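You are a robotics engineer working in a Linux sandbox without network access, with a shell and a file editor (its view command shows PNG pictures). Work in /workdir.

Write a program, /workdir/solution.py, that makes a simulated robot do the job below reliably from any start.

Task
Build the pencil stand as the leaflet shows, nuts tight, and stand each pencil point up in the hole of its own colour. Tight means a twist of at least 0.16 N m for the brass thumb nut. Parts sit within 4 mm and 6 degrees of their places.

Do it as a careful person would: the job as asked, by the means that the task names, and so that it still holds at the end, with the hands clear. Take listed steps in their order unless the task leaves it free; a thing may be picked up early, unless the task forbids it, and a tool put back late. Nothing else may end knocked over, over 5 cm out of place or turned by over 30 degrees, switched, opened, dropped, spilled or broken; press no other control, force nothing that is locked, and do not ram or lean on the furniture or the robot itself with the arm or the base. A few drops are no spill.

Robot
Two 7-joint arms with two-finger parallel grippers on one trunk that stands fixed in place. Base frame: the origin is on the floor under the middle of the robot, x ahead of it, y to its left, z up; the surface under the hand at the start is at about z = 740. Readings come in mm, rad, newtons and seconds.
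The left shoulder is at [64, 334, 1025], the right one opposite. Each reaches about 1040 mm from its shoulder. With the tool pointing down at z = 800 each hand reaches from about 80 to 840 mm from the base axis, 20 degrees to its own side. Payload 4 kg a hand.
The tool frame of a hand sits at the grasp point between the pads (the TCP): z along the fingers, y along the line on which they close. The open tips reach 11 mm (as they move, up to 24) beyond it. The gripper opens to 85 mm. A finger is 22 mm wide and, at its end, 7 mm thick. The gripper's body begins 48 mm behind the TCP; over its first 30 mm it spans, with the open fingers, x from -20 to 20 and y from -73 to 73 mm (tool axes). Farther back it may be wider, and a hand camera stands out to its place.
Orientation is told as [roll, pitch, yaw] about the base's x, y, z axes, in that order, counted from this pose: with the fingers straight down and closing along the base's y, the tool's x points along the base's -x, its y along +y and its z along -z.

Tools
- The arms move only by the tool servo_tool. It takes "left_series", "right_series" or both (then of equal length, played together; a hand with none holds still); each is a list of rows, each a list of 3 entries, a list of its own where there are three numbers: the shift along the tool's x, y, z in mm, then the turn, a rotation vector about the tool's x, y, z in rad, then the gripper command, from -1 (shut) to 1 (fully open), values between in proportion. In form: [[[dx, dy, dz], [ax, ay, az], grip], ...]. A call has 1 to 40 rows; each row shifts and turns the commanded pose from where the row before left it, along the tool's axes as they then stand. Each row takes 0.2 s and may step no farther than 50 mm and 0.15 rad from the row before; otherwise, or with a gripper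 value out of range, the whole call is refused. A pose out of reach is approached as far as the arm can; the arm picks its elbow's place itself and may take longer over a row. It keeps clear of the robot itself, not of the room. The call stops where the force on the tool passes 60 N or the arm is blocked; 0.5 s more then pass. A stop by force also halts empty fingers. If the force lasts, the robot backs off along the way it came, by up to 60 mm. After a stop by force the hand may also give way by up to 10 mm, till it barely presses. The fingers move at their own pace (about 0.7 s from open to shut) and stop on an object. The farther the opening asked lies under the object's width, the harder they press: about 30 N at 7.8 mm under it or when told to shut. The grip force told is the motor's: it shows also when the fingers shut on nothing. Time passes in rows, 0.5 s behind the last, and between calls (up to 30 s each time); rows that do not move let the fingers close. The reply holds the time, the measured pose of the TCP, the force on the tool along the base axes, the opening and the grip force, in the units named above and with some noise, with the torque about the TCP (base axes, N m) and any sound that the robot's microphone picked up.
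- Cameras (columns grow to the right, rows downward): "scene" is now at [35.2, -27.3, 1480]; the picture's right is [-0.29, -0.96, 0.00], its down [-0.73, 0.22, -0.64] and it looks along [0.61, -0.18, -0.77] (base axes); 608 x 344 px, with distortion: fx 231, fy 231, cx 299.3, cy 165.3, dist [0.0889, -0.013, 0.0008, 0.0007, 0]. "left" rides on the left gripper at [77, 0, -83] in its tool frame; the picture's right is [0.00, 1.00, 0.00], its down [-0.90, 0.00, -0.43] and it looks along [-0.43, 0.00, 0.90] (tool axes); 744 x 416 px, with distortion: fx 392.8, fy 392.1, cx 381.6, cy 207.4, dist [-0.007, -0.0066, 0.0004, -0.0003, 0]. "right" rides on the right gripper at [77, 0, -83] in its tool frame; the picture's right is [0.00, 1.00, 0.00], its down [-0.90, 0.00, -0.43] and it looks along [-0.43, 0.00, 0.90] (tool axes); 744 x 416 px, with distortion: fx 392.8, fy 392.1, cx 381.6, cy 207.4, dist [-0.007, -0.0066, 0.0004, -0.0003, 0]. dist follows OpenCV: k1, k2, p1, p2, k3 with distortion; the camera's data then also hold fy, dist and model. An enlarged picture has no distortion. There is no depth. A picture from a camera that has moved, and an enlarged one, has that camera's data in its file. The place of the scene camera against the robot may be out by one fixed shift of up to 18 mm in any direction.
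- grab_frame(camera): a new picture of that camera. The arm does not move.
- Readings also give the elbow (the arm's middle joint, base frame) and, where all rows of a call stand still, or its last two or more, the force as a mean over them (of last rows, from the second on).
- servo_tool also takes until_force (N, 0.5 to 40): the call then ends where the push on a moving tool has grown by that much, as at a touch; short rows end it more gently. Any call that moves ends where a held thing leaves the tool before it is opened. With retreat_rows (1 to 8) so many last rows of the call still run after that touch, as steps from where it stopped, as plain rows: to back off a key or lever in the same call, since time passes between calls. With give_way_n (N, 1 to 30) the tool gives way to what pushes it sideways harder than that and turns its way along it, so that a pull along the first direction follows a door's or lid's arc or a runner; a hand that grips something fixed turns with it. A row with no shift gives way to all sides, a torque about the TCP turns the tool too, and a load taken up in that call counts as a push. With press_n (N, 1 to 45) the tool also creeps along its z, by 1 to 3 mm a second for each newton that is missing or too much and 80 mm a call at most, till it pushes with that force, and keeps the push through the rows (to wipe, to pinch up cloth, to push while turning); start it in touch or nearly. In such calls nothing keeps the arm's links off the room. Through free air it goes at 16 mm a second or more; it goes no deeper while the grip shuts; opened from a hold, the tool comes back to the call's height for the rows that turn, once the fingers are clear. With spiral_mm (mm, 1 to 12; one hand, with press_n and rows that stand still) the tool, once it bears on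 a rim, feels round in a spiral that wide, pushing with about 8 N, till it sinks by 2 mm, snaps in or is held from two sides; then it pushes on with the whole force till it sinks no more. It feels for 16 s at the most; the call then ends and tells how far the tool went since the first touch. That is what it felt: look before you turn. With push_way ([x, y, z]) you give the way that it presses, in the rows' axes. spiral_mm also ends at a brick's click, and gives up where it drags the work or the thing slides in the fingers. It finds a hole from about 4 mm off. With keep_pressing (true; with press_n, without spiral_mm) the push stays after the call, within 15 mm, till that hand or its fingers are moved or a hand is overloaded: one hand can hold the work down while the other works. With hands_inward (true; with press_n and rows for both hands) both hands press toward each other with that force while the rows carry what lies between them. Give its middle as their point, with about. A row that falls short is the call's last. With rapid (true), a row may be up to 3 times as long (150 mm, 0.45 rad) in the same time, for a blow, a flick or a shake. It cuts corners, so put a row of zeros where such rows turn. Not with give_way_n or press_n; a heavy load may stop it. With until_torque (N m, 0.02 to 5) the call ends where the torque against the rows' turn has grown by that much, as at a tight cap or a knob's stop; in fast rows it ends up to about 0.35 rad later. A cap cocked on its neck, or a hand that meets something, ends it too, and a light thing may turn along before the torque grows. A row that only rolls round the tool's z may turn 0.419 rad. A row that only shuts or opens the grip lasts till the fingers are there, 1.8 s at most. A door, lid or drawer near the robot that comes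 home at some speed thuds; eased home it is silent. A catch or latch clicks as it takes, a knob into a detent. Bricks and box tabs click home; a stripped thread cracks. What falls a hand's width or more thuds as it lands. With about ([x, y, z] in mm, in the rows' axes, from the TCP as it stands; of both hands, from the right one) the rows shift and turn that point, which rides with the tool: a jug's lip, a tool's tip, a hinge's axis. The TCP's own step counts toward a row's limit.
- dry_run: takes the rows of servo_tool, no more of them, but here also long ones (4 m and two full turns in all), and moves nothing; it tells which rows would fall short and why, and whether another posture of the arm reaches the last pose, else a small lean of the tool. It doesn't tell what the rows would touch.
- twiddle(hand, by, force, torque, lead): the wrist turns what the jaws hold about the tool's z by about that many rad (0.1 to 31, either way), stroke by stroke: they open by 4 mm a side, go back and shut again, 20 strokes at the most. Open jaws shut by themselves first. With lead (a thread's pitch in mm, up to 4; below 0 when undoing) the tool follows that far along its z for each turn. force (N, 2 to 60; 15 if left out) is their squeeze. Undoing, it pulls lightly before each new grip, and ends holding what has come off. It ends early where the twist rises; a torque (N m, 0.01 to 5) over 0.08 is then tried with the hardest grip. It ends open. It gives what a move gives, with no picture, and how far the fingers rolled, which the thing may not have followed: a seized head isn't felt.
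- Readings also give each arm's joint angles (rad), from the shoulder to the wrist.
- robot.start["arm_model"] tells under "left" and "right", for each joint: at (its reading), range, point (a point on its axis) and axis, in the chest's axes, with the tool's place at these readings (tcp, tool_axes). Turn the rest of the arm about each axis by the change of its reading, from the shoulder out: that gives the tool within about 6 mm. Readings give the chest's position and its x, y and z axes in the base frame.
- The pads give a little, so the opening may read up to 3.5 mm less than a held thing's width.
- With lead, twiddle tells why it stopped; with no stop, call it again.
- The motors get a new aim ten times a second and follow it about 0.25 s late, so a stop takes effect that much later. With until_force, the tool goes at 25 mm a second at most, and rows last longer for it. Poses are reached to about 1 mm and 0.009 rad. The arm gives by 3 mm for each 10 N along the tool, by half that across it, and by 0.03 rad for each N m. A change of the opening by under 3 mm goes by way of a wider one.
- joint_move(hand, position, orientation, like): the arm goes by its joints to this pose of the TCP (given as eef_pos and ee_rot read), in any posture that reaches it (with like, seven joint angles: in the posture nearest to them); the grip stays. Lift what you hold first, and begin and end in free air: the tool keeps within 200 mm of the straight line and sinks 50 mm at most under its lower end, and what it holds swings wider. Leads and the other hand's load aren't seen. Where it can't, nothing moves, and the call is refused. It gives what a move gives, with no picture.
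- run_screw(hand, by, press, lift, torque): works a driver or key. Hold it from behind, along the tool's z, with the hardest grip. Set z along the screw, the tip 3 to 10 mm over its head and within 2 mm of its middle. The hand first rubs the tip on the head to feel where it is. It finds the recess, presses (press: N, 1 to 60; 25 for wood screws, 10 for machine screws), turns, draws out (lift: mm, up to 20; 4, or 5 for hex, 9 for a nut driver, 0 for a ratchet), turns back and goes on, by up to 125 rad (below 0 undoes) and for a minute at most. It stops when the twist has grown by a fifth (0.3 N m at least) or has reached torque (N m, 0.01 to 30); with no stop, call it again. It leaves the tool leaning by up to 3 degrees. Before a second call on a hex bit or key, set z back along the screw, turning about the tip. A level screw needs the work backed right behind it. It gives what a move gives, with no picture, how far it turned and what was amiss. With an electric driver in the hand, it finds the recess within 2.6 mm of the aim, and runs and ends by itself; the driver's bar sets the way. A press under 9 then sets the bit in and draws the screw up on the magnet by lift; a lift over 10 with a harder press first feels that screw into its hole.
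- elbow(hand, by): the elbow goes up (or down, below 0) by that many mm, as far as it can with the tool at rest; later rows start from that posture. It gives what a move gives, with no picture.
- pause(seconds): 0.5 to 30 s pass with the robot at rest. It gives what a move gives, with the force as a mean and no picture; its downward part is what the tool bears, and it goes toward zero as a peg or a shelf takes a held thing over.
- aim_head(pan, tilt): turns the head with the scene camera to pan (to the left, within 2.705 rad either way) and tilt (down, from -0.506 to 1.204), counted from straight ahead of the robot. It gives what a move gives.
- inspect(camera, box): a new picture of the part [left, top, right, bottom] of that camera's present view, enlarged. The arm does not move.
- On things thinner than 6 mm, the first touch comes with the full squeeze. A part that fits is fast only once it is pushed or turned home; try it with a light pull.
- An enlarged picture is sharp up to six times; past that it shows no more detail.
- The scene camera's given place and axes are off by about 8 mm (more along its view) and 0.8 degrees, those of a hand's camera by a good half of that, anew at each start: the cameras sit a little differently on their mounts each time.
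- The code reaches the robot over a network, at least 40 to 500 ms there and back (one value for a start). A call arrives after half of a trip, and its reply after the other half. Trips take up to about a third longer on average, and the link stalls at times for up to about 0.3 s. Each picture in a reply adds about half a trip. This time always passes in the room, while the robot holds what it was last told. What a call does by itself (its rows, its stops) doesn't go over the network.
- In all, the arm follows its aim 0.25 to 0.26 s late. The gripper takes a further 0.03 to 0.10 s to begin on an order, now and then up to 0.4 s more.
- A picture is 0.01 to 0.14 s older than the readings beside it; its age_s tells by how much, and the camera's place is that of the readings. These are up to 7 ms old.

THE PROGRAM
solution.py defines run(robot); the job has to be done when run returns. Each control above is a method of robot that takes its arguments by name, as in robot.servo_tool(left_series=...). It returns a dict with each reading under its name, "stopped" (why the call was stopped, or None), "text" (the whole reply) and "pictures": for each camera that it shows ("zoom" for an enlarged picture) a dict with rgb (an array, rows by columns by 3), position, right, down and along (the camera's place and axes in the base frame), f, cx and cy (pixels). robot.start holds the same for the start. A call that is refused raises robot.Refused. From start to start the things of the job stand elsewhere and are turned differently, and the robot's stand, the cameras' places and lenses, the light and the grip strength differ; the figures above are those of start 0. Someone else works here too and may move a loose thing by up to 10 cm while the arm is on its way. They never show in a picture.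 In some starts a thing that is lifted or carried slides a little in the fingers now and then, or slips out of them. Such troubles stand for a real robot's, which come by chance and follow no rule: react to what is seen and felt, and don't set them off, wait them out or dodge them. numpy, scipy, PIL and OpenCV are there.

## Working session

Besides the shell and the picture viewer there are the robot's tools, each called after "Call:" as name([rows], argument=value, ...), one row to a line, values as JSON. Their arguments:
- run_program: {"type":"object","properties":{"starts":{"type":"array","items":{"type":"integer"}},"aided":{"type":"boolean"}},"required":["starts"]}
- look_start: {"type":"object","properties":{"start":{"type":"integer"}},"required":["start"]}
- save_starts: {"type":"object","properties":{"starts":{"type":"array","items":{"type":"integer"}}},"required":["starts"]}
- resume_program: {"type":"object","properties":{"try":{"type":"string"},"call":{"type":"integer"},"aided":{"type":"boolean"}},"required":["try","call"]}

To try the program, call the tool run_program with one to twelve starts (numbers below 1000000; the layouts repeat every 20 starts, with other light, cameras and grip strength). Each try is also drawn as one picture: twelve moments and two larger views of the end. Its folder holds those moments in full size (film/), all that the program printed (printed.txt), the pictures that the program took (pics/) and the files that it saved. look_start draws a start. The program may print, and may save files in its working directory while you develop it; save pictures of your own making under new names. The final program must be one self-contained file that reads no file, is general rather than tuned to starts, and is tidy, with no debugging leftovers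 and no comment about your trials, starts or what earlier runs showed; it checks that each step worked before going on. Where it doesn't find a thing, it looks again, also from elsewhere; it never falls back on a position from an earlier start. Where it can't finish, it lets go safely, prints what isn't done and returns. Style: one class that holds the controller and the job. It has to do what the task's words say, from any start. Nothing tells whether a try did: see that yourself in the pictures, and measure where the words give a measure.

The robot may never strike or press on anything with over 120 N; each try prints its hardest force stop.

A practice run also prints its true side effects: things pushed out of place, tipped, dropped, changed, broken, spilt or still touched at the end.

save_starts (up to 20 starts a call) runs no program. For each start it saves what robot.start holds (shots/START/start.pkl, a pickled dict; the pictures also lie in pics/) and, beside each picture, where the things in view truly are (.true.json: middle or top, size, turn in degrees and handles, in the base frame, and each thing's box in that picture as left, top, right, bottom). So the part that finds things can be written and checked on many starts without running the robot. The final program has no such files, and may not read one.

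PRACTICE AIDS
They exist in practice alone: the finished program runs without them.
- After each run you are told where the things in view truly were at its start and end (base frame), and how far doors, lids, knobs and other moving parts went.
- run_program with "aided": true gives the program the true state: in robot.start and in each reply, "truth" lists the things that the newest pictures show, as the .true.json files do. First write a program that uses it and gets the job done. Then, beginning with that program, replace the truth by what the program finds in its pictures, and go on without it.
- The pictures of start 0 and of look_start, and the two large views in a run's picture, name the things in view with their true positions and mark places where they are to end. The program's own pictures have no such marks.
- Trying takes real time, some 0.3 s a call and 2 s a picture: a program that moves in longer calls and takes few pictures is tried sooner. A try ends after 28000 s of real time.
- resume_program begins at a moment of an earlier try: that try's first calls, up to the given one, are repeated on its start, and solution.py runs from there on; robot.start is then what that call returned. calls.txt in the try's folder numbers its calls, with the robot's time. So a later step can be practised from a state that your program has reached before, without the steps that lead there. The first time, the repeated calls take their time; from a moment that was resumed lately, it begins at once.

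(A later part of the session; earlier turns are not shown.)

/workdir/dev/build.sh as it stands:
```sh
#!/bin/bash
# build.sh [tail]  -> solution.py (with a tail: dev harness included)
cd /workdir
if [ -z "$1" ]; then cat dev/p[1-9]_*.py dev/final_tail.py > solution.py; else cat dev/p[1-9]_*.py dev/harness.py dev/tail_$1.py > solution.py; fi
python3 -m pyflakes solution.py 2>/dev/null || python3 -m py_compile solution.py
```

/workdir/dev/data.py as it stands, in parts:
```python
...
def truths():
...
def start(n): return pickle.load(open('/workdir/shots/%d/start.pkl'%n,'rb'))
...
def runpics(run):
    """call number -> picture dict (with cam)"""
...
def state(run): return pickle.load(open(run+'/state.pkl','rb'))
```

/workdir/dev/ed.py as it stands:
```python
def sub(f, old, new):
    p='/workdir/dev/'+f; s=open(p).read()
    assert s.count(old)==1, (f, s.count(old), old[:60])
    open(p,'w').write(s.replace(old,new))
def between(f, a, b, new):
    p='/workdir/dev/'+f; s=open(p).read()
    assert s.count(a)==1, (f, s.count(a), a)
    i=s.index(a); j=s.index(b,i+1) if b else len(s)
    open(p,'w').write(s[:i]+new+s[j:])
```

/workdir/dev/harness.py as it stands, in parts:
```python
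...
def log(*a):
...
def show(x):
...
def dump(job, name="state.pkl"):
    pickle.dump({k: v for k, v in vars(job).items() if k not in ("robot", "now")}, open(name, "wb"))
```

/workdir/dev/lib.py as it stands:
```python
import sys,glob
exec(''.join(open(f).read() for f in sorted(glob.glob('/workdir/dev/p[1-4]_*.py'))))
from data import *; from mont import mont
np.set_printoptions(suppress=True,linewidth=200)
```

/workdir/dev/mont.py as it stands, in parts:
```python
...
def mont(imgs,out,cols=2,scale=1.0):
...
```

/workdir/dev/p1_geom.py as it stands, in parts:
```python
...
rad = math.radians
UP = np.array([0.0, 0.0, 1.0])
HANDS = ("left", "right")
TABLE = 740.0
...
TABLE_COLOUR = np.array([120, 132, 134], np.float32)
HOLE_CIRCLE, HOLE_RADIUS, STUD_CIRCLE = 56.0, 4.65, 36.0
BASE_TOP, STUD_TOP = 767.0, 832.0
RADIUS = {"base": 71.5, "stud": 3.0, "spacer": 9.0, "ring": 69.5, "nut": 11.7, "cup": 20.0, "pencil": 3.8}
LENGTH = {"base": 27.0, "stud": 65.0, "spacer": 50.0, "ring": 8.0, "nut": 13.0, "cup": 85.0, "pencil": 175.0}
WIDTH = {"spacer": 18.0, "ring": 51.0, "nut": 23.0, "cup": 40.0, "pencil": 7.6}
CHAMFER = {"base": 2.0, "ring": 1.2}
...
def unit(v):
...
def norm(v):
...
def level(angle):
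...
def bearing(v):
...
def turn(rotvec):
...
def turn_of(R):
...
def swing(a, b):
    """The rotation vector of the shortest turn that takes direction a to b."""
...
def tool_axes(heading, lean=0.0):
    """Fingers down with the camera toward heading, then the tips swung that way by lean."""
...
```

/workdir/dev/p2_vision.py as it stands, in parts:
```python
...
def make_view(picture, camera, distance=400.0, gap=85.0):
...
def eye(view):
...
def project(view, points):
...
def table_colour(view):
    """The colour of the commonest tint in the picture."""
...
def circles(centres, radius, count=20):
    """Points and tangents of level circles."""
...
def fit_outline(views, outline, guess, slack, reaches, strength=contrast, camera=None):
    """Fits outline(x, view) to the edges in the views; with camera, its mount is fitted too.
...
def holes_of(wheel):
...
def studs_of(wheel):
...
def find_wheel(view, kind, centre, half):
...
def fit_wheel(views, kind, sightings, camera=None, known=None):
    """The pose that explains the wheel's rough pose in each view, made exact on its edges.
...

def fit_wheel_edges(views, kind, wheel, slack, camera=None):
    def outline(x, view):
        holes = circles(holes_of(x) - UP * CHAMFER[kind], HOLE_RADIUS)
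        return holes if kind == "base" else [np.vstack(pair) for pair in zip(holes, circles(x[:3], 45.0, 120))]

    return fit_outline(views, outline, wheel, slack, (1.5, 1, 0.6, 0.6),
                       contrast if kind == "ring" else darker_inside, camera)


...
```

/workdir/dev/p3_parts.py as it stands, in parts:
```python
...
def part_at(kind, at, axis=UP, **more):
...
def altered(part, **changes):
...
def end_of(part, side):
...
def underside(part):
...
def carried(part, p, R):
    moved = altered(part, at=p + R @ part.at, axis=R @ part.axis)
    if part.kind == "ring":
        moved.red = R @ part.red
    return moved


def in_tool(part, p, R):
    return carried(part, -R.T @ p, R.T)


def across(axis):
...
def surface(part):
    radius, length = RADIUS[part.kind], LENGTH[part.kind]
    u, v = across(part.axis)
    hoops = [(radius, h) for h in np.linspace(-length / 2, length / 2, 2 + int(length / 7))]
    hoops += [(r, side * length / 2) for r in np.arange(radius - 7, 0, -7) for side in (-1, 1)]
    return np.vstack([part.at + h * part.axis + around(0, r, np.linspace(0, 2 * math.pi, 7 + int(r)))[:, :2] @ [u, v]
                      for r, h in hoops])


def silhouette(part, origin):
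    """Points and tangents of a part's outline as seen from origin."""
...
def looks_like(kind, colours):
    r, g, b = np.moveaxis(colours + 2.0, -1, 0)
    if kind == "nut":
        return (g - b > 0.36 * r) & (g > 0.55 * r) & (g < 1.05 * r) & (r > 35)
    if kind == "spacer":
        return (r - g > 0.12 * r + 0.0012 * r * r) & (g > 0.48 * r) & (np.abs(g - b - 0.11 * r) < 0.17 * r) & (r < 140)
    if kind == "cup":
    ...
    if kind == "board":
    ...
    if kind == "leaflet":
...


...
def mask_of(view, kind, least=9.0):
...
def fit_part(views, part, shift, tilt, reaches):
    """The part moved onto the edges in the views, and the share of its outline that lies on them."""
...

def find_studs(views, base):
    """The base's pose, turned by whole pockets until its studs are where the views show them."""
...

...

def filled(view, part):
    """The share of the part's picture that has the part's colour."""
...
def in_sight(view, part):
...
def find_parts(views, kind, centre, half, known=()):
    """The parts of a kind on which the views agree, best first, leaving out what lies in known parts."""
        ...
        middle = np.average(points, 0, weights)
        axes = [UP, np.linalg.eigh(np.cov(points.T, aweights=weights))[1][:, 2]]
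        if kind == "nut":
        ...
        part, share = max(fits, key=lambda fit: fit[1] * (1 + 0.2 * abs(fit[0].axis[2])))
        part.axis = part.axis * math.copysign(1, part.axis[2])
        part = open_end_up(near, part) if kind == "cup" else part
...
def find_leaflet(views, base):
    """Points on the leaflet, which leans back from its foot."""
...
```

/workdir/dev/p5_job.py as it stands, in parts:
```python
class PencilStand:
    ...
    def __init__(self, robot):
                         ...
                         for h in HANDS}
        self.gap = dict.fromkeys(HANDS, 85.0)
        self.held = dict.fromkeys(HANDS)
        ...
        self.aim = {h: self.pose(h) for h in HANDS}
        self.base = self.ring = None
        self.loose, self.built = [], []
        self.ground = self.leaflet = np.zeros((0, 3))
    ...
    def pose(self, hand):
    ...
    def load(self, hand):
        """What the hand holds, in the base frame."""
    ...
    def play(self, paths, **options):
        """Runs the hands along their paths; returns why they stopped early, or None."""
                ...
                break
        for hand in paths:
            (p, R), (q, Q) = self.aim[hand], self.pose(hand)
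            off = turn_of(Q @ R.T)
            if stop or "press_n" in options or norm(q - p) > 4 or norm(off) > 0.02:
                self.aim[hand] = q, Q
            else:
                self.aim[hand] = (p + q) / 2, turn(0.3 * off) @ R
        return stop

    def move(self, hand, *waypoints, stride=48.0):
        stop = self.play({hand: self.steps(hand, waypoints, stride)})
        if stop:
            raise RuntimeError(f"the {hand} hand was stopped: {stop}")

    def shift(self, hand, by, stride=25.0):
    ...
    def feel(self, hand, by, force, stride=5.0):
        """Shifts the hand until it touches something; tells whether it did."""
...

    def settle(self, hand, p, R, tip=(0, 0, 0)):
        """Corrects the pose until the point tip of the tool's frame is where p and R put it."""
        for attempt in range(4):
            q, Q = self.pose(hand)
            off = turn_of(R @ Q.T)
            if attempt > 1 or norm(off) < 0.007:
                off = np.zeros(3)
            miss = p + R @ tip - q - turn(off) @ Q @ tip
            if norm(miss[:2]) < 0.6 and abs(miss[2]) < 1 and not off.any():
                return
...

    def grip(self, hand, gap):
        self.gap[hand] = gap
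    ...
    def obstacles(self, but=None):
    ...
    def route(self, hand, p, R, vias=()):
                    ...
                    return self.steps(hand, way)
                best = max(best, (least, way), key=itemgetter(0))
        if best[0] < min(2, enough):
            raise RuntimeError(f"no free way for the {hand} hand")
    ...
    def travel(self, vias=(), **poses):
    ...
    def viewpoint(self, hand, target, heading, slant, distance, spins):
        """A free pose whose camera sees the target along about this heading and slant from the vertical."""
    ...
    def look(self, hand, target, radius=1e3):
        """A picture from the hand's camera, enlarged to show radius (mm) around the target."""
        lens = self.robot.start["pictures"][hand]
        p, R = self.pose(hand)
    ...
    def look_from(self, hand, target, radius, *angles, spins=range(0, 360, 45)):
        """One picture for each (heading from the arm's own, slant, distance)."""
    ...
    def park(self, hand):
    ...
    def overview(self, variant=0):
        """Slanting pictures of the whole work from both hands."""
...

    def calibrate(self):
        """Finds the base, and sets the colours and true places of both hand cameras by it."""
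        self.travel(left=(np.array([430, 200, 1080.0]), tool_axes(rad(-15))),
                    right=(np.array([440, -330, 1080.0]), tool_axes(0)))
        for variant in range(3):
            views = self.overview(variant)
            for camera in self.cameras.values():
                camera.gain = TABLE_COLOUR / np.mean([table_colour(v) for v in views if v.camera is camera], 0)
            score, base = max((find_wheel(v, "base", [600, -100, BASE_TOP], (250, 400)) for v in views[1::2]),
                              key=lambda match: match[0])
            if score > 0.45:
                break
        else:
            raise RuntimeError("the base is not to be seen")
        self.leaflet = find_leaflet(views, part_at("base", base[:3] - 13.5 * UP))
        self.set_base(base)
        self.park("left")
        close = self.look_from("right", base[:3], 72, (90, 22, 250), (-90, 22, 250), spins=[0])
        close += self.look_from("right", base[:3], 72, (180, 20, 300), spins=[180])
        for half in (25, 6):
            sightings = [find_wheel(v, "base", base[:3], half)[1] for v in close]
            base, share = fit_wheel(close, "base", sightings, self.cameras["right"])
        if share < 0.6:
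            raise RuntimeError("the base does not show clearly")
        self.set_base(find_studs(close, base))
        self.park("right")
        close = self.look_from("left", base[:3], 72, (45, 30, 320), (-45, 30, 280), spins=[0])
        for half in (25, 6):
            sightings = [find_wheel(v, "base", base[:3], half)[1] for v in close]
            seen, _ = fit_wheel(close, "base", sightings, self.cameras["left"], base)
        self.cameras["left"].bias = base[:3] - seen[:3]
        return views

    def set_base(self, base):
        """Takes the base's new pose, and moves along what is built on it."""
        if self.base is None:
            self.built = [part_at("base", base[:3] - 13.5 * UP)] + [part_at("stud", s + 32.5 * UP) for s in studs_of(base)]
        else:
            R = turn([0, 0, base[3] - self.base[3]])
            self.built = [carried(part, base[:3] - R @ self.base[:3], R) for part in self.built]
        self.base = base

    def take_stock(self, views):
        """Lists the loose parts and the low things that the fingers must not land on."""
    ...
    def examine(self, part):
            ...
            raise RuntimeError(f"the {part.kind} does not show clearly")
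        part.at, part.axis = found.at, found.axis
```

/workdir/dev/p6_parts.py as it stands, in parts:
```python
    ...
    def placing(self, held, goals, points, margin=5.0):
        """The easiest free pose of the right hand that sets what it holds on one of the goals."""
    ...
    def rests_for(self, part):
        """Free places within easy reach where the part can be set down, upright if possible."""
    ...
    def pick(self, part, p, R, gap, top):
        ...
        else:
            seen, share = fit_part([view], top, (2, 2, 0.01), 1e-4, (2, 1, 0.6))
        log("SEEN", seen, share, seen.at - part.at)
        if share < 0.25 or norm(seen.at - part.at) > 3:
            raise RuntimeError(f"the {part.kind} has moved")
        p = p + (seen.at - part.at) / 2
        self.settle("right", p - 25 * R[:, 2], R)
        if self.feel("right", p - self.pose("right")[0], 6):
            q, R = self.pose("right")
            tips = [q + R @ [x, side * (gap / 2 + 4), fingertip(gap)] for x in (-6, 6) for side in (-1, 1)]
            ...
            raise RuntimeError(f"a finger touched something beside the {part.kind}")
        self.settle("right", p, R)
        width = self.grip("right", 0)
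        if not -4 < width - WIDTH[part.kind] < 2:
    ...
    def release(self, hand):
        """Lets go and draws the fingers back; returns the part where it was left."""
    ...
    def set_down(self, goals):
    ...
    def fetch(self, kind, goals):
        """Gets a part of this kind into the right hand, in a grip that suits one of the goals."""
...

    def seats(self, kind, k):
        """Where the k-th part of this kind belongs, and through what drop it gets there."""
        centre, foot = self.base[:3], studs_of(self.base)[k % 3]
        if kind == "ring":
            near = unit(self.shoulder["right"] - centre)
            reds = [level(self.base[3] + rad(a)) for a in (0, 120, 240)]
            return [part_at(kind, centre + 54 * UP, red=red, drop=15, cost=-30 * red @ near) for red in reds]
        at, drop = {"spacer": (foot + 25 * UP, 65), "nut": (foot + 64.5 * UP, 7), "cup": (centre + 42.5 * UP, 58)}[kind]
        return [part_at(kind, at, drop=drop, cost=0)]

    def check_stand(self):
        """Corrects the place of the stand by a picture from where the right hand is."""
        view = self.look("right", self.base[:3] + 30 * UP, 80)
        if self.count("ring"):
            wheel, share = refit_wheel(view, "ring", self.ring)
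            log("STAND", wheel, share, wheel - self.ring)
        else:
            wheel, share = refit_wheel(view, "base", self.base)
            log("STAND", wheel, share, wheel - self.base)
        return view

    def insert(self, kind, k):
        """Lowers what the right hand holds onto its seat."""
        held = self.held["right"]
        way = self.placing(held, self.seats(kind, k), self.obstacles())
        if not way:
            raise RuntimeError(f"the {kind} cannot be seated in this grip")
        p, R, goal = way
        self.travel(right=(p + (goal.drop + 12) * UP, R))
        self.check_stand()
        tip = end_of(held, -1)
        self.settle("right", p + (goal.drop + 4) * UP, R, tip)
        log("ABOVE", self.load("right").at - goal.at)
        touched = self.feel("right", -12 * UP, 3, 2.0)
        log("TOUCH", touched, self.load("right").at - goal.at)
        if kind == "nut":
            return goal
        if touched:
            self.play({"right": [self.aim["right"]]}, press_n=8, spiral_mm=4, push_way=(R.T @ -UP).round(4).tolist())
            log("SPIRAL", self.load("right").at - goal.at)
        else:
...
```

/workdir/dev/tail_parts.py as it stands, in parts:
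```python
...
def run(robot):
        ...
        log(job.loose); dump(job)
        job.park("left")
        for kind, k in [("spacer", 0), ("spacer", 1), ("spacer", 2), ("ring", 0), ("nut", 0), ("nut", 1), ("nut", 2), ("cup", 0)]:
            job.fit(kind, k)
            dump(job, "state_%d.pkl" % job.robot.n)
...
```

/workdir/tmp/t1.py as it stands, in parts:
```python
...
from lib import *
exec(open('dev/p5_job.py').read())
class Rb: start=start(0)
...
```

```bash
cd /workdir
python3 - <<'E'
import sys; sys.path.insert(0,'/workdir/dev')
from ed import *
sub('p1_geom.py','BASE_TOP, STUD_TOP = 767.0, 832.0','BASE_TOP = 766.0')
sub('p1_geom.py','"base": 27.0, "stud": 65.0','"base": 26.0, "stud": 66.0')
sub('p3_parts.py','(r - g > 0.12 * r + 0.0012 * r * r)','(r - g > 0.03 * r + 0.0015 * r * r)')
between('p3_parts.py','''        axes = [UP, np.linalg''','''        part.axis = part.axis * math''','''        axes = [level(rad(a)) for a in range(0, 180, 45)] if kind == "nut" else \\
            [np.linalg.eigh(np.cov(points.T, aweights=weights))[1][:, 2]]
        guesses = [part_at(kind, middle, axis) for axis in [UP] + axes]
        guesses += [part_at(kind, np.r_[middle[:2], floor + LENGTH[kind] / 2]) for floor in (TABLE, TABLE + 8)]
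        near = [v for v in views if in_sight(v, part_at(kind, middle))]
        if len(near) < 2:
            continue
        fits = [fit_part(near, guess, 10, 0.3, (RADIUS[kind] / 2, 3, 1.5, 1)) for guess in guesses]
        part, share = max(fits, key=lambda fit: fit[1] * (1 + 0.2 * abs(fit[0].axis[2])))
''')
between('p3_parts.py','def find_studs(','def filled(','''def turned_to_fit(views, base, parts):
    """The base's pose, turned by whole pockets until the parts on it (in its own frame) are where they show."""
    def shows(pose):
        return sum(fit_part(views, carried(part, pose[:3], turn(pose[3] * UP)), 0.3, 1e-3, (0.6,))[1] for part in parts)

    return max((base + [0, 0, 0, k * math.pi / 6] for k in range(12)), key=shows)


''')
between('p2_vision.py','def fit_wheel_edges(',None,'''def fit_wheel_edges(views, kind, wheel, slack, camera=None, reaches=(1.5, 1, 0.6, 0.6)):
    """Fits a wheel's pose, which may go on with its tilts about x and y, to the edges of its holes."""
    def outline(x, view):
        points, tangents = circles(holes_of(x) - UP * CHAMFER[kind], HOLE_RADIUS)
        if kind == "ring":
            points, tangents = [np.vstack(pair) for pair in zip((points, tangents), circles(x[:3], 45.0, 120))]
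        tilt = turn(np.r_[x[4:], 0, 0, 0][:3])
        return x[:3] + (points - x[:3]) @ tilt.T, tangents @ tilt.T

    return fit_outline(views, outline, wheel, slack, reaches, contrast if kind == "ring" else darker_inside, camera)
''')
sub('p3_parts.py','''    u, v = across(part.axis)

    def posed(x):''','''    if part.kind == "ring":
        lean = swing(UP, part.axis)
        x, share = fit_wheel_edges(views, "ring", np.r_[end_of(part, 1), bearing(part.red @ turn(lean)), lean[:2]],
                                   np.r_[np.broadcast_to(shift, 3), 0.05, tilt, tilt], reaches=reaches)
        R = turn(np.r_[x[4:], 0])
        return altered(part, at=x[:3] - 4 * R[:, 2], axis=R[:, 2], red=R @ level(x[3])), share
    u, v = across(part.axis)

    def posed(x):''')
sub('p5_job.py','''        self.gap = dict''','''        self.lens = {h: robot.start["pictures"][h] for h in HANDS}
        self.gap = dict''')
sub('p5_job.py','''lens = self.robot.start["pictures"][hand]''','''lens = self.lens[hand]''')
sub('p5_job.py','''        self.base = self.ring = None
        self.loose, self.built = [], []''','''        self.base = np.array([600, -100, BASE_TOP, 0])
        self.built = [part_at("base", self.base[:3] - 13 * UP)]
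        self.built += [part_at("stud", foot + 33 * UP) for foot in studs_of(self.base)]
        self.loose = []''')
between('p5_job.py','''        for hand in paths:
            (p, R), (q, Q)''','''        return stop''','''        for hand in paths:
            (p, R), (q, Q) = self.aim[hand], self.pose(hand)
            off = turn_of(Q @ R.T)
            log("      miss", q - p, off * 1000)
            if stop or "press_n" in options or norm(q - p) > 4 or norm(off) > 0.02:
                self.aim[hand] = q, Q
            else:
                self.aim[hand] = p + (q - p) * (0.8 if count > 6 else 0.4), turn(0.3 * off) @ R
        for hand, held in self.held.items():
            if held and self.now[hand + "_grip_width"] < 0.6 * WIDTH[held.kind]:
                self.held[hand] = None
                raise RuntimeError(f"the {held.kind} slipped out of the {hand} hand")
''')
between('p5_job.py','    def settle(','    def grip(','''    def settle(self, hand, p, R, tip=(0, 0, 0)):
        """Moves to the pose, again if the point tip of the tool's frame has missed its place."""
        for _ in range(3):
            self.move(hand, (p, R), stride=25.0)
            q, Q = self.pose(hand)
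            if norm(p + R @ tip - q - Q @ tip) < 1.3:
                break

''')
between('p5_job.py','    def calibrate(','    def take_stock(','''    def calibrate(self):
        """Finds the base, and sets the colours and true places of both hand cameras by it."""
        self.travel(left=(np.array([430, 200, 1080.0]), tool_axes(rad(-15))),
                    right=(np.array([440, -330, 1080.0]), tool_axes(0)))
        for variant in range(3):
            views = self.overview(variant)
            for camera in self.cameras.values():
                camera.gain = TABLE_COLOUR / np.mean([table_colour(v) for v in views if v.camera is camera], 0)
            score, base = max((find_wheel(v, "base", [600, -100, BASE_TOP], (250, 400)) for v in views[1::2]),
                              key=itemgetter(0))
            if score > 0.45:
                break
        else:
            raise RuntimeError("the base is not to be seen")
        self.set_base(base)
        self.leaflet = find_leaflet(views, self.built[0])
        self.park("left")
        close = self.look_from("right", base[:3], 72, (90, 22, 250), (-90, 22, 250), spins=[0])
        close += self.look_from("right", base[:3], 72, (180, 20, 300), spins=[180])
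        for half in (25, 6):
            sightings = [find_wheel(v, "base", base[:3], half)[1] for v in close]
            base, share = fit_wheel(close, "base", sightings, self.cameras["right"])
        if share < 0.6:
            raise RuntimeError("the base does not show clearly")
        self.set_base(turned_to_fit(close, base, self.on_base()[1:]))
        self.park("right")
        close = self.look_from("left", base[:3], 72, (45, 30, 320), (-45, 30, 280), spins=[0])
        for half in (25, 6):
            sightings = [find_wheel(v, "base", base[:3], half)[1] for v in close]
            seen, _ = fit_wheel(close, "base", sightings, self.cameras["left"], base)
        self.cameras["left"].bias += base[:3] - seen[:3]
        self.park("left")
        return views

    def on_base(self):
        """What is built so far, in the base's own frame."""
        return [in_tool(part, self.base[:3], turn(self.base[3] * UP)) for part in self.built]

    def set_base(self, base):
        self.built = [carried(part, base[:3], turn(base[3] * UP)) for part in self.on_base()]
        self.base = base

    def wheel(self):
        """The kind and pose of the stand's topmost wheel."""
        for part in self.built:
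            if part.kind == "ring":
                return "ring", np.r_[end_of(part, 1), bearing(part.red)]
        return "base", self.base

    def check_stand(self):
        """Corrects the stand's place by a picture from where the right hand is, and returns the picture."""
        kind, wheel = self.wheel()
        view = self.look("right", wheel[:3], 85)
        seen, share = fit_wheel_edges([view], kind, wheel, (3, 3, 0.01, 0.05), reaches=(3, 2, 1, 0.6))
        log("STAND", share, (seen - wheel) * [1, 1, 1, 57])
        if share < 0.3:
            self.find_stand()
            return None
        self.set_base(self.base + seen - wheel)
        return view

    def find_stand(self):
        """Finds the stand anew, near where it was."""
        kind, wheel = self.wheel()
        seen = wheel
        for radius, half, distance in ((190, 130, 340), (80, 12, 260)):
            views = self.look_from("right", seen[:3], radius, (70, 25, distance), (-70, 25, distance))
            score, seen = max((find_wheel(v, kind, seen[:3], half) for v in views), key=itemgetter(0))
        seen, share = fit_wheel_edges(views, kind, seen, (3, 3, 0.01, 0.05), reaches=(2, 1, 0.6))
        log("FOUND STAND", score, share, seen)
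        if share < 0.3:
            raise RuntimeError("the stand is not to be seen")
        self.set_base(turned_to_fit(views, seen, self.on_base()[1:]) if kind == "base" else self.base + seen - wheel)

''')
sub('p5_job.py','''key=lambda match: match[0])
            if score > 0.66''','''key=itemgetter(0))
            if score > 0.66''')
sub('p5_job.py','''        part.at, part.axis = found.at, found.axis
''','''        log("EXAMINED", found, share, underside(found))
        floors = self.base[2] - LENGTH["base"] + np.array([0, 8])
        sink = min(underside(found) - floors, key=abs)
        part.at, part.axis = found.at - sink * UP * (abs(sink) < 3), found.axis
''')
between('p6_parts.py','''        if part.kind == "ring":
            wheel, share = refit''','''        if share < 0.25 or''','''        seen, share = fit_part([view], top, (2, 2, 0.01), 1e-4, (2, 1, 0.6))
        log("SEEN", seen, share, seen.at - part.at)
''')
between('p6_parts.py','''        self.settle("right", p - 25''','''            q, R = self.pose("right")''','''        self.settle("right", p - 25 * R[:, 2], R)
        if self.feel("right", p - self.aim["right"][0], 6) and norm(p - self.pose("right")[0]) > 2.5:
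''')
sub('p6_parts.py','''        self.settle("right", p, R)
        width''','''        width''')
between('p6_parts.py','    def seats(',None,'''    def seats(self, kind, k):
        """Where the k-th part of this kind belongs, and through what drop it gets there."""
        centre, foot = self.base[:3], studs_of(self.base)[k % 3]
        if kind == "ring":
            near = unit(self.shoulder["right"] - centre)
            reds = [level(self.base[3] + rad(a)) for a in (0, 120, 240)]
            return [part_at(kind, centre + 54 * UP, red=red, drop=16, cost=-30 * red @ near) for red in reds]
        at, drop = {"spacer": (foot + 25 * UP, 66), "nut": (foot + 64.5 * UP, 8), "cup": (centre + 42.5 * UP, 58)}[kind]
        return [part_at(kind, at, drop=drop, cost=0)]

    def check_load(self, view):
        """Corrects how the right hand holds its load, by a picture from its own camera."""
        seen, share = fit_part([view], self.load("right"), 2, 0.03, (4, 2, 1, 0.6))
        log("LOAD", share, in_tool(seen, *self.pose("right")), self.held["right"])

    def seating(self, kind, k):
        way = self.placing(self.held["right"], self.seats(kind, k), self.obstacles())
        if not way:
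            raise RuntimeError(f"the {kind} cannot be seated in this grip")
        return way

    def insert(self, kind, k):
        """Lowers what the right hand holds onto its seat."""
        view = None
        while not view:
            p, R, goal = self.seating(kind, k)
            self.travel(right=(p + (goal.drop + 12) * UP, R))
            view = self.look("right", self.load("right").at, 80) if kind == "ring" else self.check_stand()
        self.check_load(view)
        p, R, goal = self.seating(kind, k)
        self.settle("right", p + (goal.drop + 5) * UP, R, end_of(self.held["right"], -1))

        def left():
            return self.load("right").at[2] - goal.at[2]

        log("ABOVE", self.load("right").at - goal.at)
        touched = self.feel("right", -11 * UP, 3, 2.0)
        log("TOUCH", touched, self.load("right").at - goal.at)
        if touched and left() > goal.drop - 2.5:
            self.play({"right": [self.aim["right"]]}, press_n=8, spiral_mm=4, push_way=(R.T @ -UP).round(4).tolist())
            log("SPIRAL", self.load("right").at - goal.at)
        elif kind != "nut":
            if left() > 12:
                self.feel("right", (6 - left()) * UP, 8)
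            self.feel("right", -(left() + 5) * UP, 4, 1.5)
            log("TOUCH", self.load("right").at - goal.at)
        if kind != "nut" and left() > 3:
            self.shift("right", (goal.drop + 12 - left()) * UP)
            raise RuntimeError(f"the {kind} did not go home")
        return goal

    def fit(self, kind, k):
        self.fetch(kind, self.seats(kind, k))
        goal = self.insert(kind, k)
        if kind == "nut":
            for _ in range(3):
                self.now = self.robot.twiddle(hand="right", by=31, force=15, torque=0.22, lead=1.0)
                log("TWIDDLE", self.load("right").at - goal.at)
                if self.now["stopped"]: break
            self.aim["right"] = self.pose("right")
        self.release("right")
        self.built.append(goal)
        self.check_stand()

    def recover(self, trial):
        """Puts down what is still held, and looks the work over anew."""
        held = self.held["right"]
        if held:
            self.set_down(sum(self.rests_for(self.load("right")), []))
        self.gap = dict.fromkeys(HANDS, 85.0) if self.pose("right")[0][2] > 900 else self.gap
        self.take_stock(self.overview(trial))
        log(self.loose)
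        self.park("left")

    def persist(self, step, *args):
        for trial in range(5):
            try:
                return step(*args)
            except RuntimeError as trouble:
                print(f"Trying again: {trouble}.")
                self.recover(trial)
        raise RuntimeError("too many troubles")
''')
sub('tail_parts.py','''        job.park("left")
''','')
sub('tail_parts.py','job.fit(kind, k)','job.persist(job.fit, kind, k)')
sub('harness.py','''if k not in ("robot", "now")''','''if k not in ("robot",)''')
sub('lg.py','''    l=re.sub(r"\\{'[''','''    if l.startswith('      miss') and not (len(sys.argv)>4 and 'miss' in sys.argv[4]): continue
    l=re.sub(r"stopped in row (\\d+) \\((\\w)\\w+ hand\\): ([^;]*);.*",r"STOP\\1\\2 \\3",l).replace('the force on the tool changed by as much as was asked','force')
    l=re.sub(r"\\{'[''')
E
dev/build.sh parts; cat > tmp/t3.py <<'E'
import sys,time; sys.path.insert(0,'dev')
from lib import *
T=truths()
for run,n,calls in (('015_start12',12,[(3,4,6,7),(41,43)]),('015_start0',0,[(3,4,6,7),(22,24)])):
    S=state('runs/'+run); P=runpics('runs/'+run)
    for cs in calls:
        V=[make_view(P[c],S['cameras'][P[c]['cam']],450 if len(cs)>2 else 240, 85 if len(cs)>2 else 30) for c in cs]
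        c,h=([600,-130,0],(270,420)) if len(cs)>2 else ([444,-22,0],42) if n==12 else ([650,-93,0],42)
        t=time.time(); F=find_parts(V,'spacer',np.array(c),h,[p for p in S['built'] if p.kind=='base']+[p for p in S['loose'] if p.kind=='ring'])
        print(run,[(f.at.round(1).tolist(),f.axis.round(2).tolist(),round(f.score,2)) for f in F],round(time.time()-t,1))
    print([t[1] for t in T[n] if 'spacer' in t[0]])
E
python3 tmp/t3.py
```

```text
015_start12 [([522.1, -91.3, 766.0], [-0.04, -0.01, 1.0], np.float64(0.28)), ([445.4, -30.3, 766.5], [0.01, -0.05, 1.0], np.float64(0.28)), ([580.1, 159.8, 791.9], [0.03, 0.42, 0.91], np.float64(0.21))] 0.8
015_start12 [([442.0, -32.0, 766.2], [0.01, -0.01, 1.0], np.float64(0.91))] 0.2
[array([522., -93., 765.]), array([443., -33., 765.]), array([443., 115., 765.])]
015_start0 [([656.4, 45.1, 773.7], [-0.0, 0.0, 1.0], np.float64(0.94)), ([765.8, -32.2, 766.4], [-0.02, 0.01, 1.0], np.float64(0.57)), ([650.0, -92.9, 766.4], [-0.0, 0.02, 1.0], np.float64(0.47)), ([611.7, 222.5, 756.0], [-0.26, -0.12, 0.96], np.float64(0.32)), ([620.8, 163.4, 774.5], [-0.02, 0.09, 1.0], np.float64(0.21))] 1.2
015_start0 [([649.6, -93.3, 766.1], [-0.01, 0.0, 1.0], np.float64(0.94))] 0.2
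[array([656.,  45., 773.]), array([766., -34., 765.]), array([650., -94., 765.])]
```

```bash
cd /workdir; cat > tmp/t4.py <<'E'
import sys,time; sys.path.insert(0,'dev')
from lib import *
T=truths()
run,n='015_start12',12
S=state('runs/'+run); P=runpics('runs/'+run); print(S['cameras'])
out=[]
for c in (3,4,6,7):
    v=make_view(P[c],S['cameras'][P[c]['cam']],450)
    m=mask_of(v,'spacer'); 
    for t in T[n]:
        if 'spacer' in t[0]:
            part=part_at('spacer',t[1]); px=project(v,silhouette(part,eye(v))[0]); c0=px.mean(0)
            im=cv2.getRectSubPix(P[c]['rgb'],(60,60),tuple(map(float,c0))); mm=cv2.getRectSubPix(m*255,(60,60),tuple(map(float,c0)))
            im=cv2.resize(im,None,fx=4,fy=4,interpolation=cv2.INTER_CUBIC); mm=cv2.resize(mm,None,fx=4,fy=4,interpolation=cv2.INTER_NEAREST)
            im[(mm>128)&(np.indices(mm.shape).sum(0)%6==0)]=(255,0,255)
            for q in (px-c0+30)*4: cv2.circle(im,tuple(np.int32(q)),1,(0,255,0),-1)
            out.append(im)
mont(out,'tmp/m.png',6,1)
E
python3 tmp/t4.py
```

```text
{'left': namespace(mount=array([1.14058669, 1.57591998, 3.07591461, 6.40101549, 3.30762553, 7.43634008]), bias=array([-0.17005966,  1.26715116, -0.00003101]), gain=array([0.9038083 , 0.91321295, 0.923364  ], dtype=float32)), 'right': namespace(mount=array([-4.43640807,  2.99197   , -2.00890432,  0.91425222, -4.04323395, 12.07576935]), bias=array([0., 0., 0.]), gain=array([0.8961477 , 0.8909309 , 0.90540653], dtype=float32))}
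```

View /workdir/tmp/m.png

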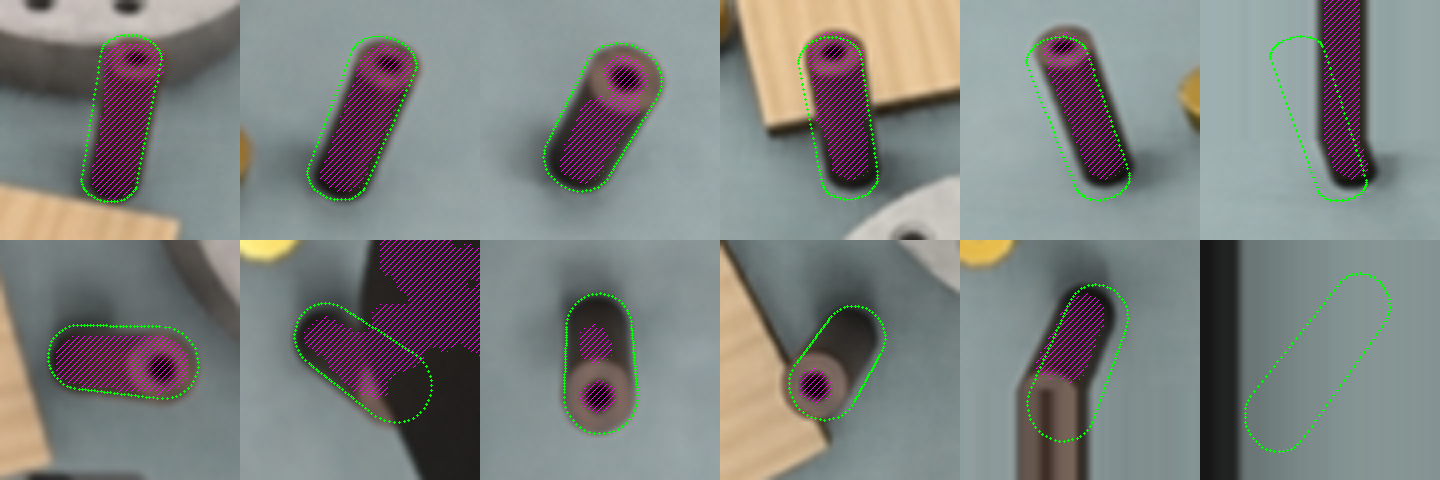

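```bash
cd /workdir; python3 - <<'E'
import sys; sys.path.insert(0,'/workdir/dev')
from ed import *
sub('p3_parts.py','(r - g > 0.03 * r + 0.0015 * r * r)','(r - g > 0.0014 * r * r - 0.02 * r)')
between('p5_job.py','''        close = self.look_from("right", base[:3], 72, (90''','''        self.park("left")
        return views''','''        close = self.look_from("right", base[:3], 72, (90, 22, 250), (-90, 22, 250), spins=[0])
        outward = bearing(base[:3] - self.shoulder["right"])
        for side in (1, -1):
            beside = base[:3] + 100 * level(outward + side * rad(100))
            self.travel(right=self.viewpoint("right", beside, outward + math.pi, 20, 300, [180]))
            close.append(self.look("right", base[:3], 72))
        base, share = fit_camera(close, base)
        if share < 0.6:
            raise RuntimeError("the base does not show clearly")
        self.set_base(turned_to_fit(close, base, self.on_base()[1:]))
        self.park("right")
        close = self.look_from("left", base[:3], 72, (45, 30, 320), (-45, 30, 280), spins=[0])
        close += [v for v in views[::2] if in_sight(v, self.built[0])]
        self.cameras["left"].bias += (base - fit_camera(close, base, known=base)[0])[:3]
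''')
s=open('/workdir/dev/p2_vision.py').read()
s+='''

def fit_camera(views, base, known=None):
    """Fits the mount of the views' camera together with the pose of the base."""
    for half in (25, 6):
        sightings = [find_wheel(v, "base", base[:3], half)[1] for v in views]
        base, share = fit_wheel(views, "base", sightings, views[0].camera, known)
    return base, share
'''
open('/workdir/dev/p2_vision.py','w').write(s)
E
dev/build.sh parts; python3 tmp/t3.py
```

```text
015_start12 [([442.9, 115.6, 765.8], [-0.0, 0.01, 1.0], np.float64(0.7)), ([522.5, -91.1, 765.8], [-0.02, -0.0, 1.0], np.float64(0.36)), ([445.5, -30.4, 766.6], [0.02, -0.05, 1.0], np.float64(0.32)), ([587.2, 152.6, 750.7], [0.05, -0.05, 1.0], np.float64(0.19)), ([579.9, 161.4, 775.1], [0.01, 0.03, 1.0], np.float64(0.18)), ([649.6, 112.8, 768.7], [0.01, 0.11, 0.99], np.float64(0.07))] 1.2
015_start12 [([442.0, -32.0, 766.2], [0.01, -0.01, 1.0], np.float64(0.93))] 0.2
[array([522., -93., 765.]), array([443., -33., 765.]), array([443., 115., 765.])]
015_start0 [([765.8, -32.2, 766.4], [-0.01, 0.01, 1.0], np.float64(0.64)), ([650.0, -92.9, 766.4], [-0.0, 0.02, 1.0], np.float64(0.57)), ([607.3, 220.2, 774.1], [-0.1, -0.1, 0.99], np.float64(0.4)), ([648.2, 58.3, 792.4], [-0.06, 0.09, 0.99], np.float64(0.38)), ([627.1, 163.7, 783.6], [-0.34, 0.32, 0.88], np.float64(0.28)), ([603.0, 189.3, 836.6], [-0.01, 0.08, 1.0], np.float64(0.16)), ([672.0, 103.0, 764.1], [0.04, 0.07, 1.0], np.float64(0.12))] 1.5
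015_start0 [([649.6, -93.3, 766.1], [-0.01, 0.0, 1.0], np.float64(0.94))] 0.2
[array([656.,  45., 773.]), array([766., -34., 765.]), array([650., -94., 765.])]
```

Call:
run_program(starts=[0,12])

```text
start 0: the program ran to its end; ended at 1157 s after 251 calls; force stops 0; side effects: none; picture: runs/016_start0/film.png
truly, at the start (base frame, mm): stone stand base middle [612.0, -211.0, 786.0], turned -90.0 degrees; walnut spacer middle [656.0, 45.0, 773.0], turned 45.0 degrees; walnut spacer middle [766.0, -34.0, 765.0], turned -28.0 degrees; walnut spacer middle [650.0, -94.0, 765.0], turned -180.0 degrees; colour wheel ring middle [630.0, 168.0, 764.0], turned -15.0 degrees; teal brush cup middle [796.0, 99.0, 782.0], turned 91.0 degrees; signal red pencil middle [681.0, -507.0, 760.0], turned 175.0 degrees; bright orange pencil middle [694.0, -383.0, 760.0], turned 175.0 degrees; canary yellow pencil middle [679.0, -582.0, 760.0], turned -5.0 degrees; meadow green pencil middle [688.0, -433.0, 760.0], turned 175.0 degrees; lake teal pencil middle [699.0, -333.0, 760.0], turned 175.0 degrees; true blue pencil middle [683.0, -533.0, 760.0], turned -5.0 degrees; royal purple pencil middle [686.0, -458.0, 760.0], turned 175.0 degrees; lotus pink pencil middle [675.0, -607.0, 760.0], turned 175.0 degrees; chalk white pencil middle [694.0, -408.0, 760.0], turned 175.0 degrees; mist grey pencil middle [677.0, -557.0, 760.0], turned 175.0 degrees
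truly, at the end (base frame, mm): stone stand base middle [602.0, -211.0, 786.0], turned -87.0 degrees; walnut spacer middle [609.0, -175.0, 791.0], turned 45.0 degrees; walnut spacer middle [568.0, -221.0, 791.0], turned -29.0 degrees; walnut spacer middle [628.0, -234.0, 791.0], turned 171.0 degrees; colour wheel ring middle [602.0, -210.0, 820.0], turned 152.0 degrees; teal brush cup middle [602.0, -210.0, 808.0], turned 77.0 degrees; signal red pencil middle [681.0, -507.0, 760.0], turned 175.0 degrees; bright orange pencil middle [694.0, -383.0, 760.0], turned 175.0 degrees; canary yellow pencil middle [679.0, -582.0, 760.0], turned -5.0 degrees; meadow green pencil middle [688.0, -433.0, 760.0], turned 175.0 degrees; lake teal pencil middle [699.0, -333.0, 760.0], turned 175.0 degrees; true blue pencil middle [683.0, -533.0, 760.0], turned -5.0 degrees; royal purple pencil middle [686.0, -458.0, 760.0], turned 175.0 degrees; lotus pink pencil middle [675.0, -607.0, 760.0], turned 175.0 degrees; chalk white pencil middle [694.0, -408.0, 760.0], turned 175.0 degrees; mist grey pencil middle [677.0, -557.0, 760.0], turned 175.0 degrees
Trying again: the spacer does not show clearly.
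Trying again: the spacer does not show clearly.
Trying again: the ring slipped out of the right hand.
Trying again: the nut has moved.
0 1156.5

start 12: the program ran to its end; ended at 894 s after 195 calls; force stops 0; side effects: none; picture: runs/016_start12/film.png
truly, at the start (base frame, mm): stone stand base middle [557.0, -196.0, 786.0], turned -93.0 degrees; walnut spacer middle [522.0, -93.0, 765.0], turned -114.0 degrees; walnut spacer middle [443.0, -33.0, 765.0], turned 152.0 degrees; walnut spacer middle [443.0, 115.0, 765.0], turned 24.0 degrees; colour wheel ring middle [588.0, 160.0, 764.0], turned -15.0 degrees; teal brush cup middle [697.0, -134.0, 782.0], turned 124.0 degrees; signal red pencil middle [593.0, -520.0, 760.0], turned -179.0 degrees; bright orange pencil middle [592.0, -395.0, 760.0], turned -179.0 degrees; canary yellow pencil middle [599.0, -595.0, 760.0], turned 1.0 degrees; meadow green pencil middle [591.0, -445.0, 760.0], turned -179.0 degrees; lake teal pencil middle [590.0, -345.0, 760.0], turned -179.0 degrees; true blue pencil middle [597.0, -545.0, 760.0], turned 1.0 degrees; royal purple pencil middle [591.0, -470.0, 760.0], turned -179.0 degrees; lotus pink pencil middle [597.0, -620.0, 760.0], turned -179.0 degrees; chalk white pencil middle [594.0, -420.0, 760.0], turned -179.0 degrees; mist grey pencil middle [594.0, -570.0, 760.0], turned -179.0 degrees
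truly, at the end (base frame, mm): stone stand base middle [550.0, -191.0, 786.0], turned -93.0 degrees; walnut spacer middle [561.0, -158.0, 791.0], turned -139.0 degrees; walnut spacer middle [574.0, -217.0, 791.0], turned 124.0 degrees; walnut spacer middle [515.0, -198.0, 791.0], turned -4.0 degrees; colour wheel ring middle [550.0, -191.0, 820.0], turned 26.0 degrees; teal brush cup middle [550.0, -190.0, 809.0], turned 130.0 degrees; signal red pencil middle [593.0, -520.0, 760.0], turned -179.0 degrees; bright orange pencil middle [592.0, -395.0, 760.0], turned -179.0 degrees; canary yellow pencil middle [599.0, -595.0, 760.0], turned 1.0 degrees; meadow green pencil middle [591.0, -445.0, 760.0], turned -179.0 degrees; lake teal pencil middle [590.0, -345.0, 760.0], turned -179.0 degrees; true blue pencil middle [597.0, -545.0, 760.0], turned 1.0 degrees; royal purple pencil middle [591.0, -470.0, 760.0], turned -179.0 degrees; lotus pink pencil middle [597.0, -620.0, 760.0], turned -179.0 degrees; chalk white pencil middle [594.0, -420.0, 760.0], turned -179.0 degrees; mist grey pencil middle [594.0, -570.0, 760.0], turned -179.0 degrees
0 893.2
```

```bash
cd /workdir; python3 dev/lg.py runs/016_start12 0 999 '^(STAND|LOAD|ABOVE|TOUCH|SPIRAL|TWID|> fit|!|EXAM|FOUND|< fit_w)|twiddle|TEXT' | cut -c1-330 | sed 's/ j=\[[^]]*\]//; s/{hand: right,by: 31,force: 15,torque: 0.22,lead: 1.0}//'
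```

```text
< fit_wheel [[ 556.54 -195.56 766.84  0.47],0.94]
< fit_wheel [[ 556.54 -195.56 766.84  0.47],0.94]
< fit_wheel [[ 556.07 -196.21 766.84  0.47],0.90]
< fit_wheel [[ 556.06 -196.21 766.84  0.47],0.90]
> fit [spacer,0] 
EXAMINED <spacer [520.9 -91.6 767. ] [-0. 0. 1.] 0> 0.78 742.01
STAND 0.73 [ 0.26 -1.26 0.  -0.04]
LOAD 0.42 <spacer [-1.1 0.9 25.6] [-0.007 0.001 -1.  ] 0.54> <spacer [ 0.  0. 26.1] [-0.002 0.002 -1.  ] 0.54>
ABOVE [ 0.93 0.08 70.5 ]
TOUCH False [ 0.13 0.08 59.5 ]
TOUCH [ 0.13 -0.16 -1.3 ]
STAND 0.68 [-0.12 1.4  0.  0.1 ]
> fit [spacer,1] 
EXAMINED <spacer [441.7 -31.9 765.6] [0. 0. 1.] 0> 0.96 740.57
STAND 0.7 [-0.1 -0.28 0.  -0.04]
LOAD 0.43 <spacer [-0.9 -0.2 26.5] [-0.001 0.006 -1.  ] 0.57> <spacer [-0.2 0. 26.2] [ 0.002 0.  -1.  ] 0.57>
ABOVE [ 0.06 -0.02 70. ]
TOUCH False [-0.74 0.18 59.5 ]
TOUCH [-0.74 0.28 -0.1 ]
STAND 0.7 [ 0.06 0.3  0.  -0.02]
> fit [spacer,2] 
EXAMINED <spacer [442.3 115.7 765.5] [0. 0. 1.] 0> 0.95 740.53
STAND 0.8 [ 0.36 -0.18 0.  0.03]
LOAD 0.41 <spacer [-1.2 0.2 25.5] [-0.003 0.002 -1.  ] 0.76> <spacer [-0.2 0. 24.8] [-0.004 0.  -1.  ] 0.76>
ABOVE [ 1.03 -0.18 70.6 ]
TOUCH False [ 0.43 0.42 59.6 ]
TOUCH [0.48 0.39 0.19]
STAND 0.73 [-0.49 0.07 0.01 0.01]
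> fit [ring,0] 
< fit_wheel [[585.62 162.83 767.62  1.31],0.73]
LOAD 0.49 <ring [-1.5 45.8 19.1] [ 0.001 -0.005 -1.  ] 0> <ring [-1.2 44. 19.2] [ 0.   0.003 -1.  ] 0>
ABOVE [ 0.46 0.14 21.14]
TOUCH True [ 0.84 -0.5 14.11]
   TEXT the right tool went since the first touch: [-1.0,0.0,-5.9] | STOP1r it sank and bears again,or is held from two sides
SPIRAL [ 0.33 -1.24 -1.27]
STAND 0.48 [ 0.86 -0.37 -0.  0.06]
> fit [nut,0] 
EXAMINED <nut [ 688.2 -198.6 749.2] [-0. -0. 1.] 0> 0.74 742.68
STAND 0.32 [-0.95 -0.01 -0.  0.05]
LOAD 0.31 <nut [-4.7 -0. 24.5] [-0.026 -0.003 -1.  ] 0.69> <nut [ 0.2 0. 20.5] [ 0.002 -0.002 -1.  ] 0.69>
ABOVE [ 0.47 0.25 12.8 ]
TOUCH True [0.51 0.36 6. ]
   TEXT the right tool went since the first touch: [-4.9,4.9,-1.1]
SPIRAL [-4.26 4.97 4.9 ]
 #113 t=295.7 twiddle  right p=[562.4,-156.4,854.7] F=[0.2,0.0,0.5] T=[0.0,0.0,0.04] w=34.4 ff=0.0 {fingers rolled: 16.057,strokes: 6}
   TEXT fingers rolled: 16.057 | strokes: 6
TWIDDLE [-5.2  5.16 2.8 ]
 #114 t=365.5 twiddle  right p=[563.0,-156.6,852.8] F=[-0.1,0.3,0.3] T=[-0.02,-0.04,-0.02] w=34.4 ff=0.1 {fingers rolled: 15.708,strokes: 6}
   TEXT fingers rolled: 15.708 | strokes: 6
TWIDDLE [-4.4  5.21 0.9 ]
 #115 t=405.1 twiddle  right p=[562.8,-156.4,853.1] F=[0.4,0.9,-0.1] T=[0.0,0.04,0.04] w=34.4 ff=0.0 {stopped: the twist at the wrist rose to the torque asked for,fingers rolled: 5.847,strokes: 4}
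   TEXT fingers rolled: 5.847 | strokes: 4 | stopped: the twist at the wrist rose to the torque asked for
TWIDDLE [-4.43 5.23 1.2 ]
STAND 0.18 [ 0.46 -1.26 -0.  -0.11]
FOUND STAND 0.9 0.49 [ 551.35 -188.89 824.85  2.06]
> fit [nut,1] 
EXAMINED <nut [620.8 -58.2 757.2] [0. 0. 1.] 0> 0.85 750.7
STAND 0.33 [-0.51 -0.31 -0.  0.4 ]
LOAD 0.3 <nut [-4.9 -0.7 22.3] [-0.025 -0.003 -1.  ] 0.57> <nut [-0.9 0. 19.2] [ 0.001 -0.002 -1.  ] 0.57>
ABOVE [ 0.17 0.27 12.9 ]
TOUCH True [0.37 1.27 7.9 ]
   TEXT the right tool went since the first touch: [-1.5,-4.0,-3.5] | STOP1r it sank and bears again,or is held from two sides
SPIRAL [-0.94 -2.86 4.59]
 #143 t=525.4 twiddle  right p=[575.6,-218.1,851.9] F=[-0.2,-0.1,-0.5] T=[-0.01,0.01,0.05] w=34.0 ff=0.1 {fingers rolled: 16.057,strokes: 6}
   TEXT fingers rolled: 16.057 | strokes: 6
TWIDDLE [ 1.27 -3.05 1.32]
 #144 t=594.8 twiddle  right p=[574.6,-218.0,849.0] F=[0.1,0.1,0.2] T=[-0.01,0.01,0.0] w=34.0 ff=0.0 {fingers rolled: 15.533,strokes: 6}
   TEXT fingers rolled: 15.533 | strokes: 6
TWIDDLE [ 0.04 -2.94 -1.59]
 #145 t=642.1 twiddle  right p=[575.8,-218.2,848.6] F=[0.0,-0.1,0.2] T=[0.03,0.0,0.0] w=34.0 ff=0.0 {stopped: the twist at the wrist rose to the torque asked for,fingers rolled: 6.493,strokes: 5}
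   TEXT fingers rolled: 6.493 | strokes: 5 | stopped: the twist at the wrist rose to the torque asked for
TWIDDLE [-0.34 -2.76 -2.01]
STAND 0.32 [ 0.22 -1.03 -0.  -2.48]
> fit [nut,2] 
EXAMINED <nut [482.9 -20.9 750.7] [ 0.139 -0.082 0.987] 0.67> 0.74 742.36
STAND 0.39 [ 0.2 -1.02 -0.  -0.2 ]
LOAD 0.32 <nut [-4.1 -0.1 25.7] [-0.054 0.017 -0.998] 0.37> <nut [-0.3 0. 20.3] [-0.034 -0.002 -0.999] 0.37>
ABOVE [-0.41 0.28 13.55]
TOUCH True [ 0.15 -0.13 8.25]
   TEXT the right tool went since the first touch: [-2.9,-0.6,-0.3] | STOP1r it sank and bears again,or is held from two sides
SPIRAL [-2.09 -0.76 7.54]
 #165 t=740.0 twiddle  right p=[515.2,-198.2,857.6] F=[0.2,0.0,-0.2] T=[0.0,0.01,0.03] w=35.2 ff=0.1 {fingers rolled: 16.232,strokes: 6}
   TEXT fingers rolled: 16.232 | strokes: 6
TWIDDLE [-0.81 -0.18 5.93]
 #166 t=809.5 twiddle  right p=[515.1,-198.7,854.9] F=[0.3,0.5,-1.0] T=[0.02,0.01,-0.01] w=34.4 ff=0.0 {fingers rolled: 15.708,strokes: 6}
   TEXT fingers rolled: 15.708 | strokes: 6
TWIDDLE [-0.73 -0.53 3.23]
 #167 t=848.7 twiddle  right p=[515.2,-198.8,854.7] F=[0.0,1.0,0.7] T=[0.0,0.02,0.0] w=34.4 ff=0.1 {stopped: the twist at the wrist rose to the torque asked for,fingers rolled: 5.847,strokes: 4}
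   TEXT fingers rolled: 5.847 | strokes: 4 | stopped: the twist at the wrist rose to the torque asked for
TWIDDLE [-0.72 -0.24 3.04]
STAND 0.38 [-1.7  0.41 -0.  0.28]
> fit [cup,0] 
EXAMINED <cup [ 696.1 -132.9 783.8] [-0. 0. 1.] 0> 0.85 741.33
STAND 0.38 [ 0.06 0.18 -0.  0.47]
LOAD 0.74 <cup [ 0.3 -0.6 52.8] [ 0.006 -0.002 -1.  ] 0.43> <cup [-0.2 0. 53.6] [-0.002 -0.004 -1.  ] 0.43>
ABOVE [-0.37 0.17 62.7 ]
TOUCH False [-0.22 0.32 51.2 ]
TOUCH [-0.77 0.91 -0. ]
STAND 0.45 [ 0.04 -0.02 -0.  0.05]
```

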